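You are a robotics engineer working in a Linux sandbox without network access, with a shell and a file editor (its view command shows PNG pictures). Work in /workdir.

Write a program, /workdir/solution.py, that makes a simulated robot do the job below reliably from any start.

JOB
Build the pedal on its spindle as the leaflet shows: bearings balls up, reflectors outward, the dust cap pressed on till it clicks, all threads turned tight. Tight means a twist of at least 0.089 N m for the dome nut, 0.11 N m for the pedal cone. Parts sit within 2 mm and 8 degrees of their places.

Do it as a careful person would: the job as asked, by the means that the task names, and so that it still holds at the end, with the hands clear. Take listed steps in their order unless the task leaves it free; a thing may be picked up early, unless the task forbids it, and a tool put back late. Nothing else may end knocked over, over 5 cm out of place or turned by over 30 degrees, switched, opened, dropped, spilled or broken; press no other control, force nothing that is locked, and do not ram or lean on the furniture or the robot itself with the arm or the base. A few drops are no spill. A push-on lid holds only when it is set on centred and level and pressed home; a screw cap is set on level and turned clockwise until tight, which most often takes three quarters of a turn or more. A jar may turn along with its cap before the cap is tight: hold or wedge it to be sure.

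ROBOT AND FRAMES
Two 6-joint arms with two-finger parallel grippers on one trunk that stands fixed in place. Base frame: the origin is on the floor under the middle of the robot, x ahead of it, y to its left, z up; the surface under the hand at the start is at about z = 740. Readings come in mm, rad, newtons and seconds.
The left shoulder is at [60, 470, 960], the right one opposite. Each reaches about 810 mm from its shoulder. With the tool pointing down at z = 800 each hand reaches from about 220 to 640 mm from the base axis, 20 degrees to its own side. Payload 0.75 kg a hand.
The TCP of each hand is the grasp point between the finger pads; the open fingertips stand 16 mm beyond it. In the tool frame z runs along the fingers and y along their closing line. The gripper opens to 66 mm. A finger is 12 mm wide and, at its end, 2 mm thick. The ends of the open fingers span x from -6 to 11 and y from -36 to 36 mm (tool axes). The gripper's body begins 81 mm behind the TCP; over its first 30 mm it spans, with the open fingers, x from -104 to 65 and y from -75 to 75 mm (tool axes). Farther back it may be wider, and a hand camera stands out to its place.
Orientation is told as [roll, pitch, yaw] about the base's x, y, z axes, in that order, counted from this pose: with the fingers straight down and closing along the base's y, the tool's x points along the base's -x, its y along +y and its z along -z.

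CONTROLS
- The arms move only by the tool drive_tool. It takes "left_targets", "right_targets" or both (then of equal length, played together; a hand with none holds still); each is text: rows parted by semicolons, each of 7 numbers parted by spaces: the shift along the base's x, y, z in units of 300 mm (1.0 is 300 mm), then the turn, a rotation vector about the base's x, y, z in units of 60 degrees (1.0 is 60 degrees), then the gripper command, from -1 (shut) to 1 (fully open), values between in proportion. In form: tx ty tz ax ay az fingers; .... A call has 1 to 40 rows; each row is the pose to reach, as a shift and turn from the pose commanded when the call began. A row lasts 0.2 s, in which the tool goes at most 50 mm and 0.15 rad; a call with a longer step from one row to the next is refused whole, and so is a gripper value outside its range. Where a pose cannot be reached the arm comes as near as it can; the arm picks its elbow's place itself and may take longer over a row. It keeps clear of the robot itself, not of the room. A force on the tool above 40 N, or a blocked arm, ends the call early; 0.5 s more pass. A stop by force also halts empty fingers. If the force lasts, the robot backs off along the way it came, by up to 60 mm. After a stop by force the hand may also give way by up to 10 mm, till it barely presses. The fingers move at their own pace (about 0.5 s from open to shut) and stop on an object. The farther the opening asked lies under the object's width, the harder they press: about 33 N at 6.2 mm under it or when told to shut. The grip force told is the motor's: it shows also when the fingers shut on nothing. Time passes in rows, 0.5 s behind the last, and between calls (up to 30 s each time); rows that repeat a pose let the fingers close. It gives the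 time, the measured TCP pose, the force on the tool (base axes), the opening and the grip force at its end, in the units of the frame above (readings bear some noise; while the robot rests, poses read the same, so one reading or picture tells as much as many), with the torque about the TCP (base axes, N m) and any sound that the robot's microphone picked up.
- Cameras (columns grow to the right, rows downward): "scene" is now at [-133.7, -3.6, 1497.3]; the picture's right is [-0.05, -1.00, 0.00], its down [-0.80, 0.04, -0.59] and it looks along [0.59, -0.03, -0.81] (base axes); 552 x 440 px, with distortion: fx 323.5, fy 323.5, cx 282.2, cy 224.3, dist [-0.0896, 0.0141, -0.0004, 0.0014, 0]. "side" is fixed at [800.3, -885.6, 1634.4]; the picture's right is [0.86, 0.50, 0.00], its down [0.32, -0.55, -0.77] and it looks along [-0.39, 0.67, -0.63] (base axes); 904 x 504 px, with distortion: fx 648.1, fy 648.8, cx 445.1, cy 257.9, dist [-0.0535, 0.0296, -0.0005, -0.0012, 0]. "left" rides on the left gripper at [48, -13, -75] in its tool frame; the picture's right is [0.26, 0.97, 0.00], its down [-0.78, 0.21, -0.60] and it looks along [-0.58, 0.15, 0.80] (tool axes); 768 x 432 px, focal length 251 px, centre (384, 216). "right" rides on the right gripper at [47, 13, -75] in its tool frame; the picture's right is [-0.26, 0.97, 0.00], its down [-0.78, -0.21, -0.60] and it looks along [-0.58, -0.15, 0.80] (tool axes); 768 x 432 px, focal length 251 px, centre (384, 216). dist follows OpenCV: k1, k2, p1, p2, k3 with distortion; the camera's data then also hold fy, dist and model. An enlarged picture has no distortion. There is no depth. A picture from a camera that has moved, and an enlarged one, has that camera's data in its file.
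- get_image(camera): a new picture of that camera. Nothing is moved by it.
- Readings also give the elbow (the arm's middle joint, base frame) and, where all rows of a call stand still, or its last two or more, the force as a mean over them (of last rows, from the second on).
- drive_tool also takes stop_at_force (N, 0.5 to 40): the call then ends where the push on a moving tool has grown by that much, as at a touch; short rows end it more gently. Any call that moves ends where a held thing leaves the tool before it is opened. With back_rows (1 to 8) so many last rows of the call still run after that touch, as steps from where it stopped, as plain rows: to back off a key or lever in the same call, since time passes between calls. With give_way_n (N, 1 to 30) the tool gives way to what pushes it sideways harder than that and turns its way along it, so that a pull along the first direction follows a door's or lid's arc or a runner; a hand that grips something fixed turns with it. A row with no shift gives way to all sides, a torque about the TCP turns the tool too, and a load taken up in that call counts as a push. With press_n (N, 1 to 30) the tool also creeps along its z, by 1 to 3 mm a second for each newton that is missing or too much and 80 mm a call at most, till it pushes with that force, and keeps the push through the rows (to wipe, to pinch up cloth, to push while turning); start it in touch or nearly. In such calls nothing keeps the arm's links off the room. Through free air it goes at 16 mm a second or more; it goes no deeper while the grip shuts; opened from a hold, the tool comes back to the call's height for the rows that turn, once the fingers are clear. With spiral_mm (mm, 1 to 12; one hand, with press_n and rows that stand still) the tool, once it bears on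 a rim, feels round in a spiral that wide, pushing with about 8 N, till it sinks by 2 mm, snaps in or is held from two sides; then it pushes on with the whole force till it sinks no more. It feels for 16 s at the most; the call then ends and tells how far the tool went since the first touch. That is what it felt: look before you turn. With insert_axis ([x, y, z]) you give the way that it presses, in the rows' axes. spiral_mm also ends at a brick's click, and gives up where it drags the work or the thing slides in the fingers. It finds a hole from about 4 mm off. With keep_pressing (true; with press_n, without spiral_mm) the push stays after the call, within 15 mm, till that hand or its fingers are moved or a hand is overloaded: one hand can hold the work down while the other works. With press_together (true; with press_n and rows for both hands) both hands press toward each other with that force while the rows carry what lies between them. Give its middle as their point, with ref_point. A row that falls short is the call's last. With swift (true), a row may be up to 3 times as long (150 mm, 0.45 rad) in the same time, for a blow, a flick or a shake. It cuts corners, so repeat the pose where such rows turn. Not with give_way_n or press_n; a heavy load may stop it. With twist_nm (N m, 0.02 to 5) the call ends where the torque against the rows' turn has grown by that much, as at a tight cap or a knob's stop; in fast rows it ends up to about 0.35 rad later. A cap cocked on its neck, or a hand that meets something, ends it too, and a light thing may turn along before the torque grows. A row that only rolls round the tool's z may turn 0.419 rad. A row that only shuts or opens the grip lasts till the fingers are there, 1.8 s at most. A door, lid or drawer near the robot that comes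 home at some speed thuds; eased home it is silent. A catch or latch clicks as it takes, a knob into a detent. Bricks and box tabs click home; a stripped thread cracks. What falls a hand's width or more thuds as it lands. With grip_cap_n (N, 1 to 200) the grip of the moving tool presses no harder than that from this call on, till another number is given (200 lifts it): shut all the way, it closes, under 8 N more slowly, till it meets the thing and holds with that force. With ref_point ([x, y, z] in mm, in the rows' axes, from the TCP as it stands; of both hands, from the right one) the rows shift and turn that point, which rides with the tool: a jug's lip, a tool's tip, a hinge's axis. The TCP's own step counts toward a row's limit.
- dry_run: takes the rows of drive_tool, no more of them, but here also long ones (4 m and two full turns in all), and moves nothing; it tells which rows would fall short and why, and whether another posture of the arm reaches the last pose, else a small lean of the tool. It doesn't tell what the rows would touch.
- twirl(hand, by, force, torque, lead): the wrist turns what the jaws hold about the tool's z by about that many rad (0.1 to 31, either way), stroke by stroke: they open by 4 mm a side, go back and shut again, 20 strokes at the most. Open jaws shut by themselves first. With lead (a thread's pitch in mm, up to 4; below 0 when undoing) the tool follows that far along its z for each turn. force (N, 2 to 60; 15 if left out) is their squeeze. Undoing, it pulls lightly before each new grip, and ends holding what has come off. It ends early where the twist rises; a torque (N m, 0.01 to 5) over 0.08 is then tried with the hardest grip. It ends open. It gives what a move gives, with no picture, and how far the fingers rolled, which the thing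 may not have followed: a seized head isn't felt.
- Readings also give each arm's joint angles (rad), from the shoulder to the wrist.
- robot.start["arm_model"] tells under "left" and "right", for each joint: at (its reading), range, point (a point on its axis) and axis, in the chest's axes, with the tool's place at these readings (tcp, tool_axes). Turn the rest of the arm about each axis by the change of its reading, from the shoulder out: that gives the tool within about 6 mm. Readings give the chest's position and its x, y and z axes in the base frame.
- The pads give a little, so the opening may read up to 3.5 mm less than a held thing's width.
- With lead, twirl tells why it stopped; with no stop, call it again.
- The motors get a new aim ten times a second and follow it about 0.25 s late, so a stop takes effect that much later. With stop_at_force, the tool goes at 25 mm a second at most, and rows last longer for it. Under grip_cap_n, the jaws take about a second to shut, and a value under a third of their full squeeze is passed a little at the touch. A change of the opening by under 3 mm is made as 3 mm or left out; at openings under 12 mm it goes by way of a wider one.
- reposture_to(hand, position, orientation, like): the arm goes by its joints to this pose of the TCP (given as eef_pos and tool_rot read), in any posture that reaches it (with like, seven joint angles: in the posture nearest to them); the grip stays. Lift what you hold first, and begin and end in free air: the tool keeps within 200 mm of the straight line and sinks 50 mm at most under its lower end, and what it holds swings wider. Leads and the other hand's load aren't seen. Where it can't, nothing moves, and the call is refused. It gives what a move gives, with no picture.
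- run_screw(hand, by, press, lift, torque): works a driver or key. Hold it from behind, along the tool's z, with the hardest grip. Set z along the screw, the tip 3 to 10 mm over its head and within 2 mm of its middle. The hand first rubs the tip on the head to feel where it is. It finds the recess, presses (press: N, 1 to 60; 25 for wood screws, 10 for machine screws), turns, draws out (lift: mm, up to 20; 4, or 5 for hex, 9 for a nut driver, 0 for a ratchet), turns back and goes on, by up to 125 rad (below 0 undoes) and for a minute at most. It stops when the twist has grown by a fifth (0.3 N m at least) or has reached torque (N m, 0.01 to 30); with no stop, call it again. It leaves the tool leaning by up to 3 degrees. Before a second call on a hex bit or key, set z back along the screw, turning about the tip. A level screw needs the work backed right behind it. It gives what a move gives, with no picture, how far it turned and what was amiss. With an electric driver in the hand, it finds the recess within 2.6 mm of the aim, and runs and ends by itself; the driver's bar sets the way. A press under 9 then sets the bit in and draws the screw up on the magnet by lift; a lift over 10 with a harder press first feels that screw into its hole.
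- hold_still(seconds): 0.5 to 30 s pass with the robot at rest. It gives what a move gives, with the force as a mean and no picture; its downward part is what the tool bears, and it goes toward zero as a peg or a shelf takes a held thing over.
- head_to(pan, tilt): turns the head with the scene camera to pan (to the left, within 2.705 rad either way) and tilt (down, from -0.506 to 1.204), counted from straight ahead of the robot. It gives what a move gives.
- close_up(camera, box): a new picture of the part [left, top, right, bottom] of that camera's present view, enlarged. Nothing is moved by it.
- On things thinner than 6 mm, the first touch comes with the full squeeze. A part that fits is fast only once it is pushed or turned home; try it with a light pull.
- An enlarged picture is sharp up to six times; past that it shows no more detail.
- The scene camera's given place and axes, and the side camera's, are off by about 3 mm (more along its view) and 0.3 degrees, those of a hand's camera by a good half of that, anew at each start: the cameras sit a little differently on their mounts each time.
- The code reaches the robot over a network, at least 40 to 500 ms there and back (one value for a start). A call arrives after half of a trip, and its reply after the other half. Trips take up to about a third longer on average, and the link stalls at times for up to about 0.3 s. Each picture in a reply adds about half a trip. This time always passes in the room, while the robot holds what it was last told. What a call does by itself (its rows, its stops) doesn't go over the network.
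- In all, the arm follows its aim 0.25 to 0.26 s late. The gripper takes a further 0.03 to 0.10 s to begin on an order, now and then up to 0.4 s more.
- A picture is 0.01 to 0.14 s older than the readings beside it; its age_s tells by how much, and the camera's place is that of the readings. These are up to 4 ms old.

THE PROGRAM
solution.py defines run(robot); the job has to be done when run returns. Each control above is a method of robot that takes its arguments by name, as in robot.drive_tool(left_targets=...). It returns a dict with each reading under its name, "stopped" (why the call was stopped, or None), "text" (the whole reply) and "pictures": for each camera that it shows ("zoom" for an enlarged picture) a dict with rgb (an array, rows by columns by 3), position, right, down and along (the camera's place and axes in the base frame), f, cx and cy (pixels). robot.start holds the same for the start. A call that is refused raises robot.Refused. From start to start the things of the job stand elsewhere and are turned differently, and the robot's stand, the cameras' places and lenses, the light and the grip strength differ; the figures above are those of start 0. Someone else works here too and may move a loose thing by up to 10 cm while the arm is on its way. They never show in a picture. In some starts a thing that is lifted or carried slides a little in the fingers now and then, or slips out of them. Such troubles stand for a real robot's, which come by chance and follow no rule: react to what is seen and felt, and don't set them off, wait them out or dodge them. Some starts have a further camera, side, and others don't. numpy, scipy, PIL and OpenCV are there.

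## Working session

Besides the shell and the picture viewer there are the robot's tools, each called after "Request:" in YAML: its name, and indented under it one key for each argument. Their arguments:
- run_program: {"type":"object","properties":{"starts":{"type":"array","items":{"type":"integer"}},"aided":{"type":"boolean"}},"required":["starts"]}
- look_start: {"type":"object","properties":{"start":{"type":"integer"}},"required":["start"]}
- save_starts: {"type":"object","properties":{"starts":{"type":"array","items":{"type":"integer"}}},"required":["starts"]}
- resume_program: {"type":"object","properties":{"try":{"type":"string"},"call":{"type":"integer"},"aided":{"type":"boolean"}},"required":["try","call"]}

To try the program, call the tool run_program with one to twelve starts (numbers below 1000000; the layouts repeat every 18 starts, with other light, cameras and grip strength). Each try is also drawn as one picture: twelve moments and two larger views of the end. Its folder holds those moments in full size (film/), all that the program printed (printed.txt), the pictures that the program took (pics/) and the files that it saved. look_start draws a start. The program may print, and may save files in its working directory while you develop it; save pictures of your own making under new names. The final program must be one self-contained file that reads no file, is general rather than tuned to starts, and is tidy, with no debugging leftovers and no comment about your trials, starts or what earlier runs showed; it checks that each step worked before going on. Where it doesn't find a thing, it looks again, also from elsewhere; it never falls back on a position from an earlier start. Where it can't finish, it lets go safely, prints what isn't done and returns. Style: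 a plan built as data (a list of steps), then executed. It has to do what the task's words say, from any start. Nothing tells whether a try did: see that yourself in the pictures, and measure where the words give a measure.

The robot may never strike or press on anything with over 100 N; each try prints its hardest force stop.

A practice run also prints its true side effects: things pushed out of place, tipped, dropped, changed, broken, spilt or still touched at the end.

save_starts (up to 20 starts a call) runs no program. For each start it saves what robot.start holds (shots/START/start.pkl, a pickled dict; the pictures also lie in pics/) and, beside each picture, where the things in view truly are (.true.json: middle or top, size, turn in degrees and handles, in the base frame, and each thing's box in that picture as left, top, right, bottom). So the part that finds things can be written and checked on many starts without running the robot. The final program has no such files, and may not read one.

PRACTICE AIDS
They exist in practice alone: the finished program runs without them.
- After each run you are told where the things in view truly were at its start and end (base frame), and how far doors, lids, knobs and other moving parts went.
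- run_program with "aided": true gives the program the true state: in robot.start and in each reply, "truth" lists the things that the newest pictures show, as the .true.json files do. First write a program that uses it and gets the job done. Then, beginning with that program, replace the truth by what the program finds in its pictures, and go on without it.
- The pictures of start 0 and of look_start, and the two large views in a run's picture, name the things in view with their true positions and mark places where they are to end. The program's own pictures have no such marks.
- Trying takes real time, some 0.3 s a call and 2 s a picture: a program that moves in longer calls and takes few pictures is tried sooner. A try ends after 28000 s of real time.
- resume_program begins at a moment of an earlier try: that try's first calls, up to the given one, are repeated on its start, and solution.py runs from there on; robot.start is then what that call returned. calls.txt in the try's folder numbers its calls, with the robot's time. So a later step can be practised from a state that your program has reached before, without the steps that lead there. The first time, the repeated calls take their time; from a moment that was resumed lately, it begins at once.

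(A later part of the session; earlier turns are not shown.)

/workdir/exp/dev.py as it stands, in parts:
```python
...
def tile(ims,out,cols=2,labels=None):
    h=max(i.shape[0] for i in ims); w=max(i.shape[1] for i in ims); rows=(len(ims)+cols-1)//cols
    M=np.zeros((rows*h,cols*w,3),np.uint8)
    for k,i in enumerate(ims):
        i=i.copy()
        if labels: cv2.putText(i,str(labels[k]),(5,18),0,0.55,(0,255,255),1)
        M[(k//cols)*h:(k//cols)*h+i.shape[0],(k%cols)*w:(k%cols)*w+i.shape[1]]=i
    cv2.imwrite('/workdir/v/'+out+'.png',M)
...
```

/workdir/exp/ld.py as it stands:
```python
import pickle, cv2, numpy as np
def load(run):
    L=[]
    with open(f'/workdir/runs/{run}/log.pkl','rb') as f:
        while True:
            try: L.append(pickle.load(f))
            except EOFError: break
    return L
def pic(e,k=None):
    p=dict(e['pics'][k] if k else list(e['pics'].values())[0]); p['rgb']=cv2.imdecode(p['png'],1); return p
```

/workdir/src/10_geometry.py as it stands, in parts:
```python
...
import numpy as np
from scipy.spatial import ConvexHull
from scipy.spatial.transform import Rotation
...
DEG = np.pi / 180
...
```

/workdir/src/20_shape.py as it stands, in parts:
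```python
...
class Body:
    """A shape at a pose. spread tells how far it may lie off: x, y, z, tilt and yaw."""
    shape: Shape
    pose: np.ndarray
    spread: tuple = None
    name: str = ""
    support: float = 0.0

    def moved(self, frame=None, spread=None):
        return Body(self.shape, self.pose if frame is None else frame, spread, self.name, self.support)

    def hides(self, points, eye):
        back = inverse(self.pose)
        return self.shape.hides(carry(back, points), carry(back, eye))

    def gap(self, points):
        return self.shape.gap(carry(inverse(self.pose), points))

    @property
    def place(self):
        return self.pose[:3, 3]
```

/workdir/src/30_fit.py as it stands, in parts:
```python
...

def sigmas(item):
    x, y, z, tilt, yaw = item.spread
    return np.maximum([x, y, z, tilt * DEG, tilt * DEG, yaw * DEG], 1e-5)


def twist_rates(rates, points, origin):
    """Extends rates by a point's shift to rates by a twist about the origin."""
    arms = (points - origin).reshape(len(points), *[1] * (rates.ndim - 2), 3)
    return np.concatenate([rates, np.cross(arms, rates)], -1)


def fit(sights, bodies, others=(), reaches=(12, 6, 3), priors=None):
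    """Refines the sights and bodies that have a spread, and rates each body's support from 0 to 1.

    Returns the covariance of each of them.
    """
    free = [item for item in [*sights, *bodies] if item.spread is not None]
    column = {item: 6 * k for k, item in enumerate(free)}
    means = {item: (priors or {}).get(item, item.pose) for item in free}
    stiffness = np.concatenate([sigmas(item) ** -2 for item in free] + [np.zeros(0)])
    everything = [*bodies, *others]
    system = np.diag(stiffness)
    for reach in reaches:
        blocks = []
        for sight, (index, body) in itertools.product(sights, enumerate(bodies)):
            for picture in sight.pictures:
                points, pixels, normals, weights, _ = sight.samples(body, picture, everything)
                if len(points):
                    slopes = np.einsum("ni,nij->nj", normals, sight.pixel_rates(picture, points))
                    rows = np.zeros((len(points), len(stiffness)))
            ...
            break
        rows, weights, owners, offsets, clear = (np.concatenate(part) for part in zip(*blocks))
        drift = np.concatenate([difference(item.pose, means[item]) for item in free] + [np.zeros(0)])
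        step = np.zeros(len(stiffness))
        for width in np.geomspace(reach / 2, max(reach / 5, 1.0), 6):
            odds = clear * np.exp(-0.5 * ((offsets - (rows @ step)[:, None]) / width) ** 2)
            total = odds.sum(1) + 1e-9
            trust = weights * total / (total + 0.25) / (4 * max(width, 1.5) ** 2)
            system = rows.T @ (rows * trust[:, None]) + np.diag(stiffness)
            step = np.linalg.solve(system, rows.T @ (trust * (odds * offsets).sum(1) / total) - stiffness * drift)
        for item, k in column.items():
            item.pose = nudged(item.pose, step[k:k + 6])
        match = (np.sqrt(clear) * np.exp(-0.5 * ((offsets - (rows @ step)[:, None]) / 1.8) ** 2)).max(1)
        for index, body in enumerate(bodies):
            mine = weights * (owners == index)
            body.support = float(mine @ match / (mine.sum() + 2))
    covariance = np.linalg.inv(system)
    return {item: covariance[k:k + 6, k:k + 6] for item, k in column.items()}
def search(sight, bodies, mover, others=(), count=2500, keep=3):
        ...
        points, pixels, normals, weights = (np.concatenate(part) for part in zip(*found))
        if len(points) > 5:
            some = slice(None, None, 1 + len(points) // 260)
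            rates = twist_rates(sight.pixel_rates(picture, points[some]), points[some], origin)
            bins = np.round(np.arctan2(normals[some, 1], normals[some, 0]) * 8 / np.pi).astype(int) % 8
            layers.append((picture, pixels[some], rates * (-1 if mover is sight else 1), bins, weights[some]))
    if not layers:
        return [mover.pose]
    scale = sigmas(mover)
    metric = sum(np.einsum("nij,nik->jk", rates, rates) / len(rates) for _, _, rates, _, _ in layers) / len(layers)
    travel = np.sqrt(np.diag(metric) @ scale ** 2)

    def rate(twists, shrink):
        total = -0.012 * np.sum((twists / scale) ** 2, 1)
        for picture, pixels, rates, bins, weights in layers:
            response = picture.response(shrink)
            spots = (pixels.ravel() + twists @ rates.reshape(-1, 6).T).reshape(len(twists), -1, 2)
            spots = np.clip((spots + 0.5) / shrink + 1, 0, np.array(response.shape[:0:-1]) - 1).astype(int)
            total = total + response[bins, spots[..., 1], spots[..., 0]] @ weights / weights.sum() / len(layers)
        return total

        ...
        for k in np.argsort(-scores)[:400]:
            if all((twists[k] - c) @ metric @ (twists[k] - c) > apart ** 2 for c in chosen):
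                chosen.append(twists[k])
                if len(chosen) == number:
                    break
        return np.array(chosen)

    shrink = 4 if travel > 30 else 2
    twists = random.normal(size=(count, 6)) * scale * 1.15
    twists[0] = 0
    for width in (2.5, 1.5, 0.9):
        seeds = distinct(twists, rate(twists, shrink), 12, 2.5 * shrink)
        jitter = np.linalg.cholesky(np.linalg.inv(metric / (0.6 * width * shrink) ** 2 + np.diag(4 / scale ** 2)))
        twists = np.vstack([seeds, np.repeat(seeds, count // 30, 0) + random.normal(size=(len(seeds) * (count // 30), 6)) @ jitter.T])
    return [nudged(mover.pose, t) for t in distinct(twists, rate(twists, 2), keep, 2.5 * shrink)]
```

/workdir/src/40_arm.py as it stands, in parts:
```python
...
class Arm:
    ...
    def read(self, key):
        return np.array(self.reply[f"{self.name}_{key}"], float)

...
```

View /workdir/v/a.png

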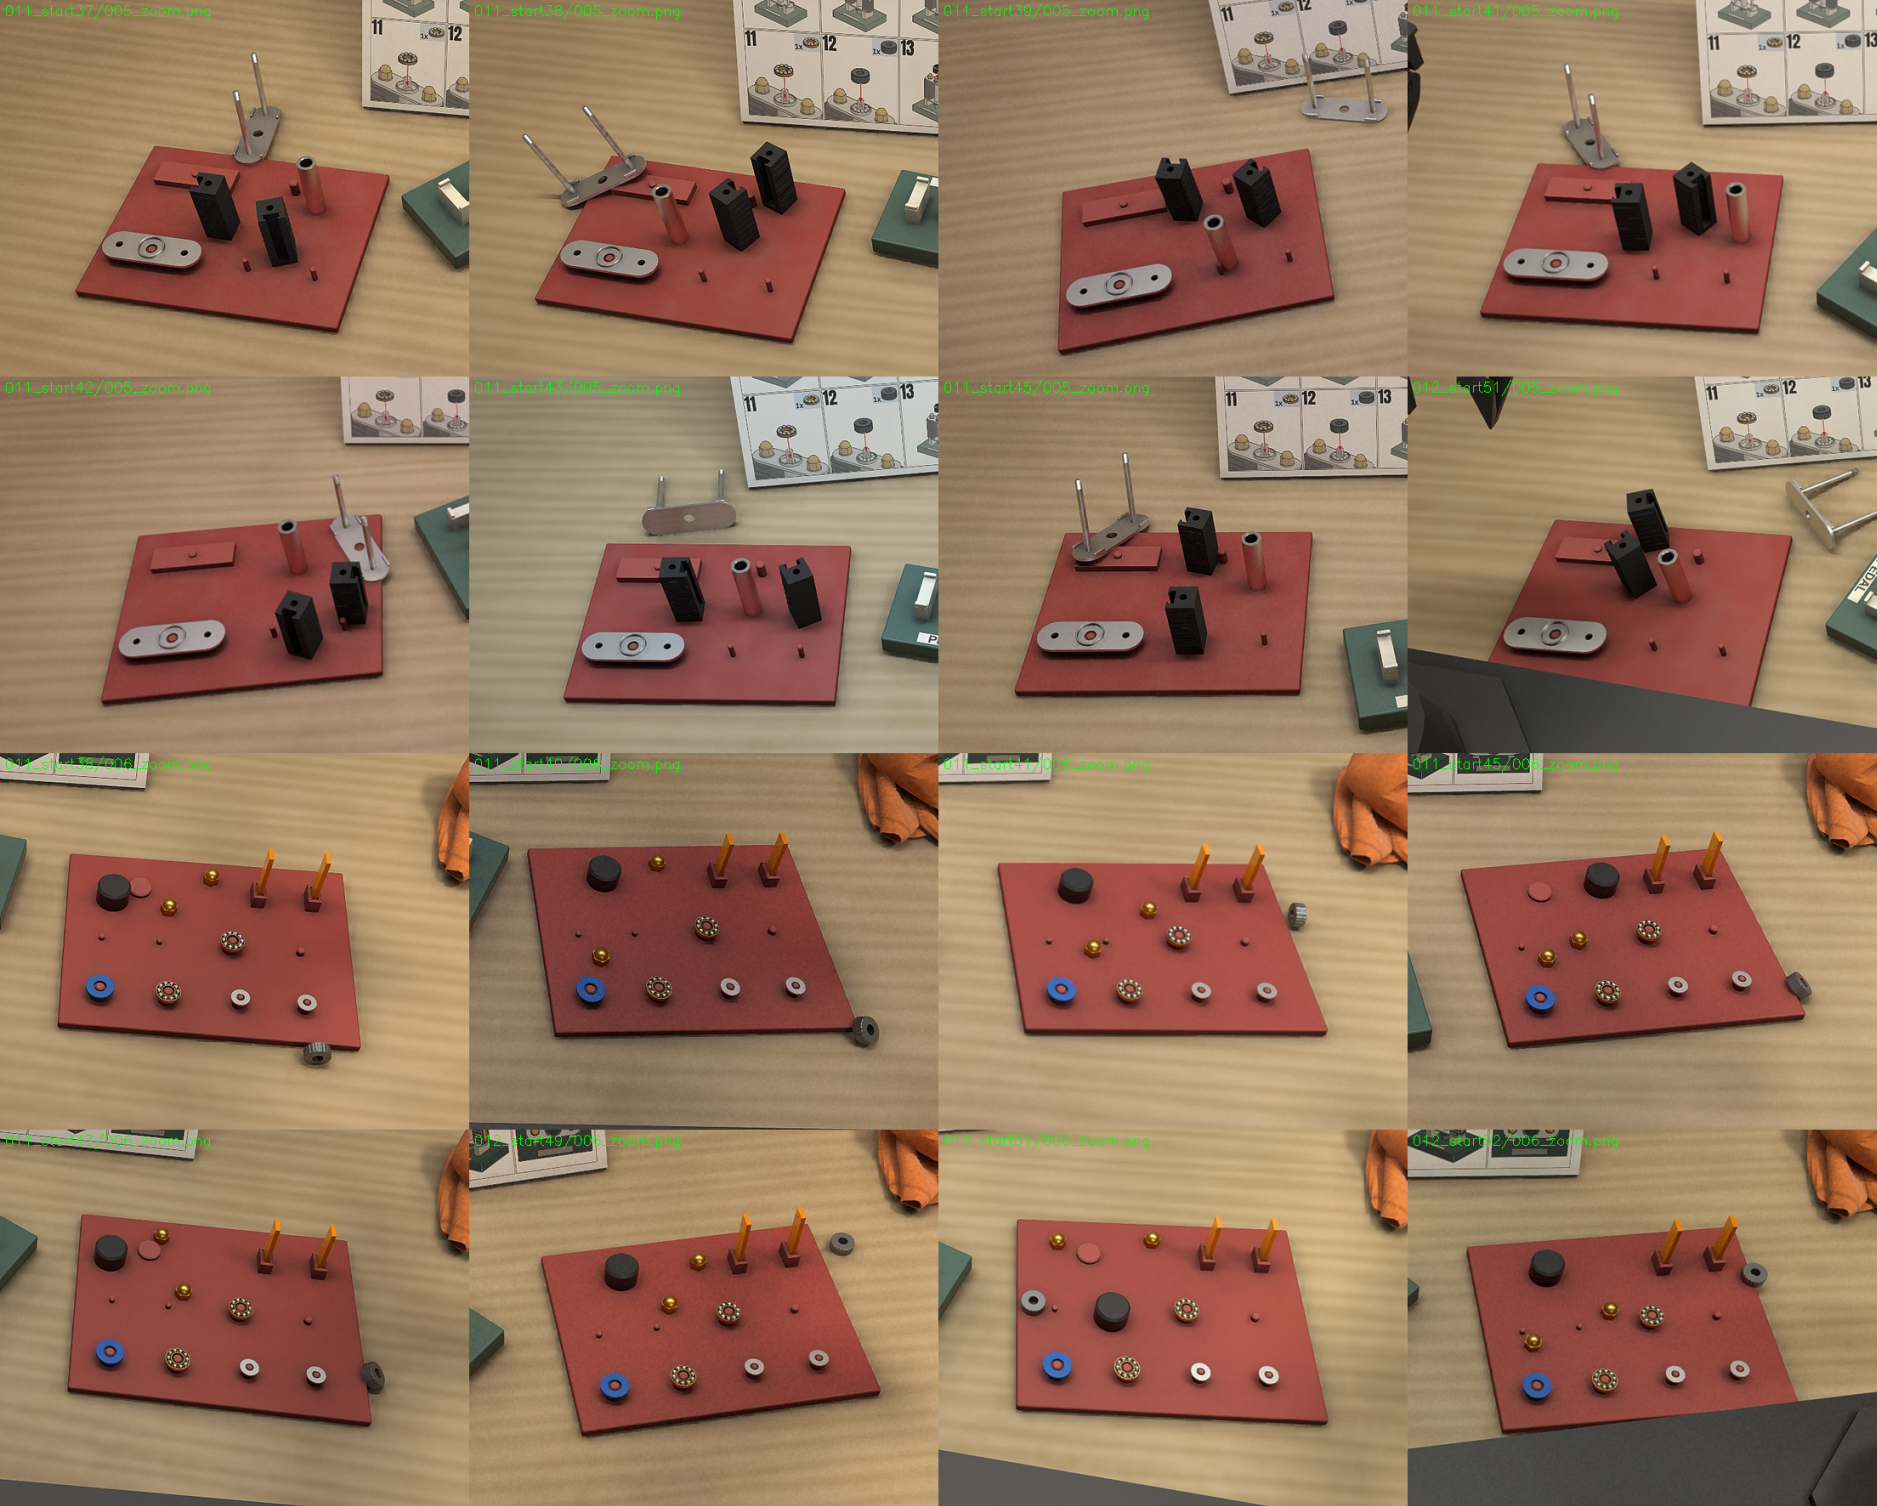

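```bash
cd /workdir; cat exp/calib.py; python - <<'EOF'
s=open('src/30_fit.py').read()
a=s.index('def sigmas(item)'); b=s.index('def twist_rates')
s=s[:a]+'''def doubt(across, up, tilt, yaw):
    """The covariance of a pose that may be off by so many mm and degrees."""
    return np.diag(np.maximum([across, across, up, tilt * DEG, tilt * DEG, yaw * DEG], 1e-4) ** 2)


def doubt_at(covariance, lever):
    """A pose's covariance, told for an origin that lies farther on by the lever."""
    shift = np.eye(6)
    shift[:3, 3:] = np.cross(lever, np.eye(3))
    return shift @ covariance @ shift.T


'''+s[b:]
s=s.replace('''    stiffness = np.concatenate([sigmas(item) ** -2 for item in free] + [np.zeros(0)])
''','''    stiffness = block_diag(np.zeros((0, 0)), *[np.linalg.inv(item.spread) for item in free])
''').replace("system = np.diag(stiffness)","system = stiffness").replace("+ np.diag(stiffness)","+ stiffness").replace("stiffness * drift","stiffness @ drift")
s=s.replace("    scale = sigmas(mover)\n","    stiffness = np.linalg.inv(mover.spread)\n")
s=s.replace("np.sqrt(np.diag(metric) @ scale ** 2)","np.sqrt(np.trace(metric @ mover.spread))")
s=s.replace("np.sum((twists / scale) ** 2, 1)","np.sum(twists @ stiffness * twists, 1)")
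s=s.replace("random.normal(size=(count, 6)) * scale * 1.15","1.15 * random.normal(size=(count, 6)) @ np.linalg.cholesky(mover.spread).T")
s=s.replace("np.diag(4 / scale ** 2)","4 * stiffness").replace("    spread: tuple = None\n","    spread: np.ndarray = None\n")
open('src/30_fit.py','w').write(s)
s=open('src/20_shape.py').read()
s=s.replace('spread tells how far it may lie off: x, y, z, tilt and yaw."""','A body with a spread, the covariance of its pose, is free in a fit."""').replace("    spread: tuple = None\n","    spread: np.ndarray = None\n")
open('src/20_shape.py','w').write(s)
s=open('src/10_geometry.py').read()
s=s.replace("from scipy.spatial import ConvexHull","from scipy.linalg import block_diag\nfrom scipy.spatial import ConvexHull")
open('src/10_geometry.py','w').write(s)
EOF
cd exp; python - <<'EOF'
from dev import *
C=np.zeros((6,6)); C[5,5]=1; print(doubt_at(C,np.array([2.,0,0]))[[1,5]])  # expect +2 cross term
ims=[]
for r in('011_start44','011_start45','011_start38'):
    L=load(r)
    Z=[e for p,e in zip(L,L[1:]) if e['call']=='close_up' and p['call']=='drive_tool']
    for e in Z: ims.append((255*(cv2.cvtColor(pic(e)['rgb'],cv2.COLOR_RGB2BGR)/255.)**0.5).astype(np.uint8))
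tile([ims[i] for i in(0,1,6,7)],'a',2)
print(pic(Z[0])['f'])
EOF
```

```text
from dev import *
import inspect
class Param:
    def __init__(s,fn,fixed=(),sig=1.5):
        s.fn=fn; s.d={k:p.default for k,p in inspect.signature(fn).parameters.items()}
        s.keys=[(k,i) for k,v in s.d.items() for i in (range(len(v)) if isinstance(v,tuple) else [None]) if k not in fixed and (k,i) not in fixed]
        s.x=np.array([s.d[k] if i is None else s.d[k][i] for k,i in s.keys],float); s.x0=s.x.copy(); s.sig=sig
    def kw(s,x):
        d={k:list(v) if isinstance(v,tuple) else v for k,v in s.d.items()}
        for (k,i),v in zip(s.keys,x):
            if i is None: d[k]=float(v)
            else: d[k][i]=float(v)
        return {k:tuple(v) if isinstance(v,list) else v for k,v in d.items()}
    def shape(s,x=None): return s.fn(**s.kw(s.x if x is None else x))
def bundle(sights,bodies,params,reaches=(8,5,4,3,3),which=None,verbose=True):
    "params: {body: Param}"
    free=[i for i in [*sights,*bodies] if i.spread is not None]; col={i:6*k for k,i in enumerate(free)}; n=6*len(free)
    PS=list({id(p):p for p in params.values()}.values())
    for p in PS: p.col=n; n+=len(p.x)
    means={i:i.pose for i in free}
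    st=np.concatenate([sigmas(i)**-2 for i in free]+[np.full(len(p.x),p.sig**-2) for p in PS])
    for reach in reaches:
        for p in PS:
            p.sh=p.shape(); p.alt=[p.shape(p.x+1e-3*e) for e in np.eye(len(p.x))]
        for b,p in params.items(): b.shape=p.sh
        B=[]
        for s in sights:
            for b in (which(s) if which else bodies):
                for pic_ in s.pictures:
                    P,px,nr,w,ch=s.samples(b,pic_,which(s) if which else bodies)
                    if not len(P): continue
                    sl=np.einsum('ni,nij->nj',nr,s.pixel_rates(pic_,P)); J=np.zeros((len(P),n),np.float32)
                    for it,sg in((b,1),(s,-1)):
                        if it in col: J[:,col[it]:col[it]+6]=sg*twist_rates(sl,P,it.pose[:3,3])
                    if b in params:
                        p=params[b]; eye=carry(inverse(b.pose),s.pose[:3,3]); base=b.shape.outline(eye)[0]
                        for k,a in enumerate(p.alt):
                            q=a.outline(eye)[0]
                            if len(q)==len(base): J[:,p.col+k]=np.sum(sl*(((q-base)[ch]/1e-3)@b.pose[:3,:3].T),1)
                    w=w*np.clip(norm(sl,axis=1)/3,0.1,1)**2
                    B.append((J,w,*pic_.crossings(px,nr,reach)))
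        J,w,off,cl=(np.concatenate(x) for x in zip(*B))
        import scipy.sparse as sp
        J=sp.csr_matrix(J).astype(float)
        dr=np.concatenate([difference(i.pose,means[i]) for i in free]+[p.x-p.x0 for p in PS]); step=np.zeros(n)
        for width in np.geomspace(reach/2,max(reach/5,1.),8):
            o=cl*np.exp(-.5*((off-(J@step)[:,None])/width)**2); t=o.sum(1)+1e-9; tr=w*t/(t+.25)/(2*max(width,1.5)**2)
            A=(J.T@J.multiply(tr[:,None])).toarray()+np.diag(st); step=np.linalg.solve(A,J.T@(tr*(o*off).sum(1)/t)-st*dr)
        for i,k in col.items(): i.pose=nudged(i.pose,step[k:k+6])
        for p in PS: p.x=p.x+step[p.col:p.col+len(p.x)]
    sd=np.sqrt(np.diag(np.linalg.inv(A)))
    for b,p in params.items(): b.shape=p.shape()
    if verbose:
      for p in PS: print(p.fn.__name__,' '.join(f"{k}{'' if i is None else i}={v:.2f}({e:.2f})" for (k,i),v,e in zip(p.keys,p.x,sd[p.col:])))
[[0. 4. 0. 0. 0. 2.]
 [0. 2. 0. 0. 0. 1.]]
573.2
```

View /workdir/v/a.png

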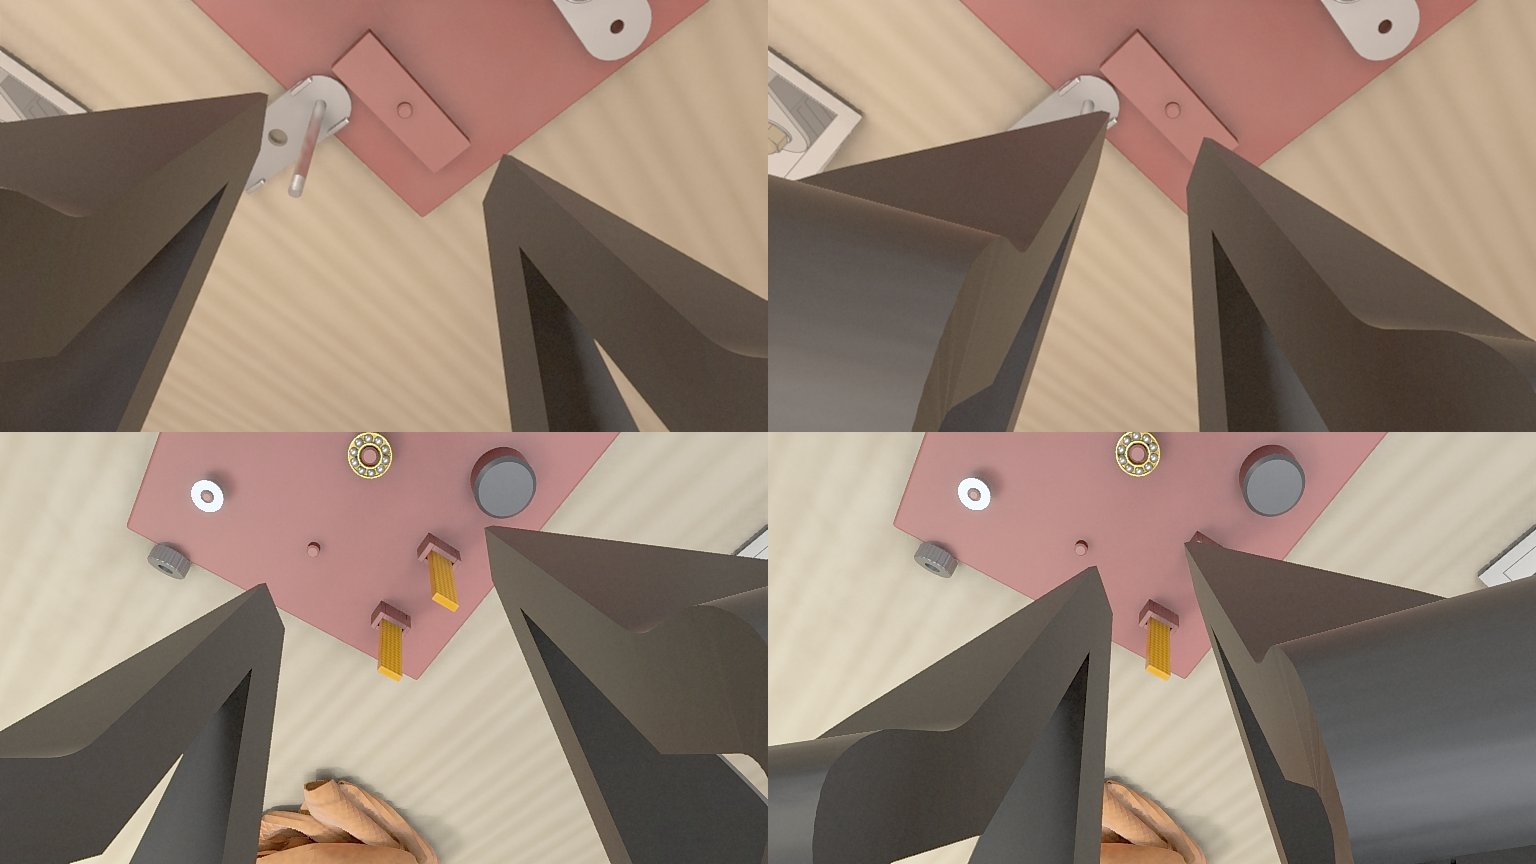

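```bash
cd /workdir && ls -la . src exp runs && wc -l src/* exp/*
```

```text
.:
total 100
drwxr-xr-x  9 agent agent  4096 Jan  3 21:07 .
drwxr-xr-x 22 root  root   4096 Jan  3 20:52 ..
-rwxr-xr-x  1 agent agent   404 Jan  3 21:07 build.sh
drwxr-xr-x  2 agent agent  4096 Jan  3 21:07 exp
drwxr-xr-x  2 agent agent  4096 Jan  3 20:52 pics
drwxr-xr-x 30 agent agent  4096 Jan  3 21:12 runs
drwxr-xr-x 22 agent agent  4096 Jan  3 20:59 shots
-rw-r--r--  1 agent agent 46252 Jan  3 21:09 solution.py
drwxr-xr-x  2 agent agent  4096 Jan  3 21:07 src
drwxr-xr-x  3 agent agent  4096 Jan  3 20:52 start0
-rw-r--r--  1 agent agent   684 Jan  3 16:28 tools_mont.py
-rw-r--r--  1 agent agent   224 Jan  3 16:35 up.py
drwxr-xr-x  2 agent agent  4096 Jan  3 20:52 v

exp:
total 120
drwxr-xr-x 2 agent agent 4096 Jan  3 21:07 .
drwxr-xr-x 9 agent agent 4096 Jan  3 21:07 ..
-rw-r--r-- 1 agent agent 1221 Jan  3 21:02 a3.py
-rw-r--r-- 1 agent agent  530 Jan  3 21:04 a4.py
-rw-r--r-- 1 agent agent  757 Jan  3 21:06 a5.py
-rw-r--r-- 1 agent agent 3557 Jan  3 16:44 base.py
-rw-r--r-- 1 agent agent 3319 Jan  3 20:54 calib.py
-rw-r--r-- 1 agent agent 2625 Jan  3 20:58 dev.py
-rw-r--r-- 1 agent agent 1427 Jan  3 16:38 e1.py
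-rw-r--r-- 1 agent agent 1500 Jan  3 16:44 e2.py
-rw-r--r-- 1 agent agent 1799 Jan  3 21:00 e3.py
-rw-r--r-- 1 agent agent 1329 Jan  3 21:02 e4.py
-rw-r--r-- 1 agent agent 1285 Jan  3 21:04 e5.py
-rw-r--r-- 1 agent agent 2054 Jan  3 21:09 e6.py
-rw-r--r-- 1 agent agent 1287 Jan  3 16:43 fk1.py
-rw-r--r-- 1 agent agent 1413 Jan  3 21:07 harness.py
-rw-r--r-- 1 agent agent  983 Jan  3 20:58 lay.py
-rw-r--r-- 1 agent agent  955 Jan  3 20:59 lay2.py
-rw-r--r-- 1 agent agent  350 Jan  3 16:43 ld.py
-rw-r--r-- 1 agent agent 1169 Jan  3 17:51 m1.py
-rw-r--r-- 1 agent agent 5402 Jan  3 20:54 m2.pkl
-rw-r--r-- 1 agent agent 1654 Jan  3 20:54 m2.py
-rw-r--r-- 1 agent agent 1079 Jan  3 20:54 m3.py
-rw-r--r-- 1 agent agent 1088 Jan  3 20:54 m4.py
-rw-r--r-- 1 agent agent 8448 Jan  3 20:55 m5.pkl
-rw-r--r-- 1 agent agent 2134 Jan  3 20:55 m5.py
-rw-r--r-- 1 agent agent 1256 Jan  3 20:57 m6.py

runs:
total 120
drwxr-xr-x 30 agent agent 4096 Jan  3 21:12 .
drwxr-xr-x  9 agent agent 4096 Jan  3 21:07 ..
drwxr-xr-x  2 agent agent 4096 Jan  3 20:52 002_start0
drwxr-xr-x  3 agent agent 4096 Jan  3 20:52 003_start15
drwxr-xr-x  2 agent agent 4096 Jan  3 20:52 004_start0
drwxr-xr-x  2 agent agent 4096 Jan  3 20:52 005_start0
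drwxr-xr-x  4 agent agent 4096 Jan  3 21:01 007_start14
drwxr-xr-x  4 agent agent 4096 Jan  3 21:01 007_start2
drwxr-xr-x  4 agent agent 4096 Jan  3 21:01 007_start5
drwxr-xr-x  4 agent agent 4096 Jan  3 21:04 008_start5
drwxr-xr-x  4 agent agent 4096 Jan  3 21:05 009_start14
drwxr-xr-x  4 agent agent 4096 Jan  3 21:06 009_start5
drwxr-xr-x  4 agent agent 4096 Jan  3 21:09 010_start36
drwxr-xr-x  4 agent agent 4096 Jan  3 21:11 011_start37
drwxr-xr-x  4 agent agent 4096 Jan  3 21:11 011_start38
drwxr-xr-x  4 agent agent 4096 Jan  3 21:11 011_start39
drwxr-xr-x  4 agent agent 4096 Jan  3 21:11 011_start40
drwxr-xr-x  4 agent agent 4096 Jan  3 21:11 011_start41
drwxr-xr-x  4 agent agent 4096 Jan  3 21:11 011_start42
drwxr-xr-x  4 agent agent 4096 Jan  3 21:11 011_start43
drwxr-xr-x  4 agent agent 4096 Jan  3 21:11 011_start44
drwxr-xr-x  4 agent agent 4096 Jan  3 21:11 011_start45
drwxr-xr-x  4 agent agent 4096 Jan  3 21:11 011_start46
drwxr-xr-x  4 agent agent 4096 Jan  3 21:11 011_start47
drwxr-xr-x  4 agent agent 4096 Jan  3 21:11 011_start48
drwxr-xr-x  4 agent agent 4096 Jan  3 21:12 012_start49
drwxr-xr-x  4 agent agent 4096 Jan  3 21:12 012_start50
drwxr-xr-x  4 agent agent 4096 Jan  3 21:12 012_start51
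drwxr-xr-x  4 agent agent 4096 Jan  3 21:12 012_start52
drwxr-xr-x  4 agent agent 4096 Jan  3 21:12 012_start53

src:
total 56
drwxr-xr-x 2 agent agent  4096 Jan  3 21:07 .
drwxr-xr-x 9 agent agent  4096 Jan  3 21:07 ..
-rw-r--r-- 1 agent agent  2746 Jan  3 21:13 10_geometry.py
-rw-r--r-- 1 agent agent  9767 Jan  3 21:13 20_shape.py
-rw-r--r-- 1 agent agent  7433 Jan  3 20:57 25_models.py
-rw-r--r-- 1 agent agent 11697 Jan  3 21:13 30_fit.py
-rw-r--r-- 1 agent agent 11492 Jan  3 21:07 40_arm.py
  110 src/10_geometry.py
  192 src/20_shape.py
  130 src/25_models.py
  219 src/30_fit.py
  240 src/40_arm.py
   20 exp/a3.py
    9 exp/a4.py
   13 exp/a5.py
   63 exp/base.py
   54 exp/calib.py
   38 exp/dev.py
   31 exp/e1.py
   26 exp/e2.py
   28 exp/e3.py
   30 exp/e4.py
   23 exp/e5.py
   32 exp/e6.py
   21 exp/fk1.py
   27 exp/harness.py
   19 exp/lay.py
   15 exp/lay2.py
   10 exp/ld.py
   16 exp/m1.py
    6 exp/m2.pkl
   27 exp/m2.py
   20 exp/m3.py
   15 exp/m4.py
   13 exp/m5.pkl
   31 exp/m5.py
   21 exp/m6.py
 1499 total
```

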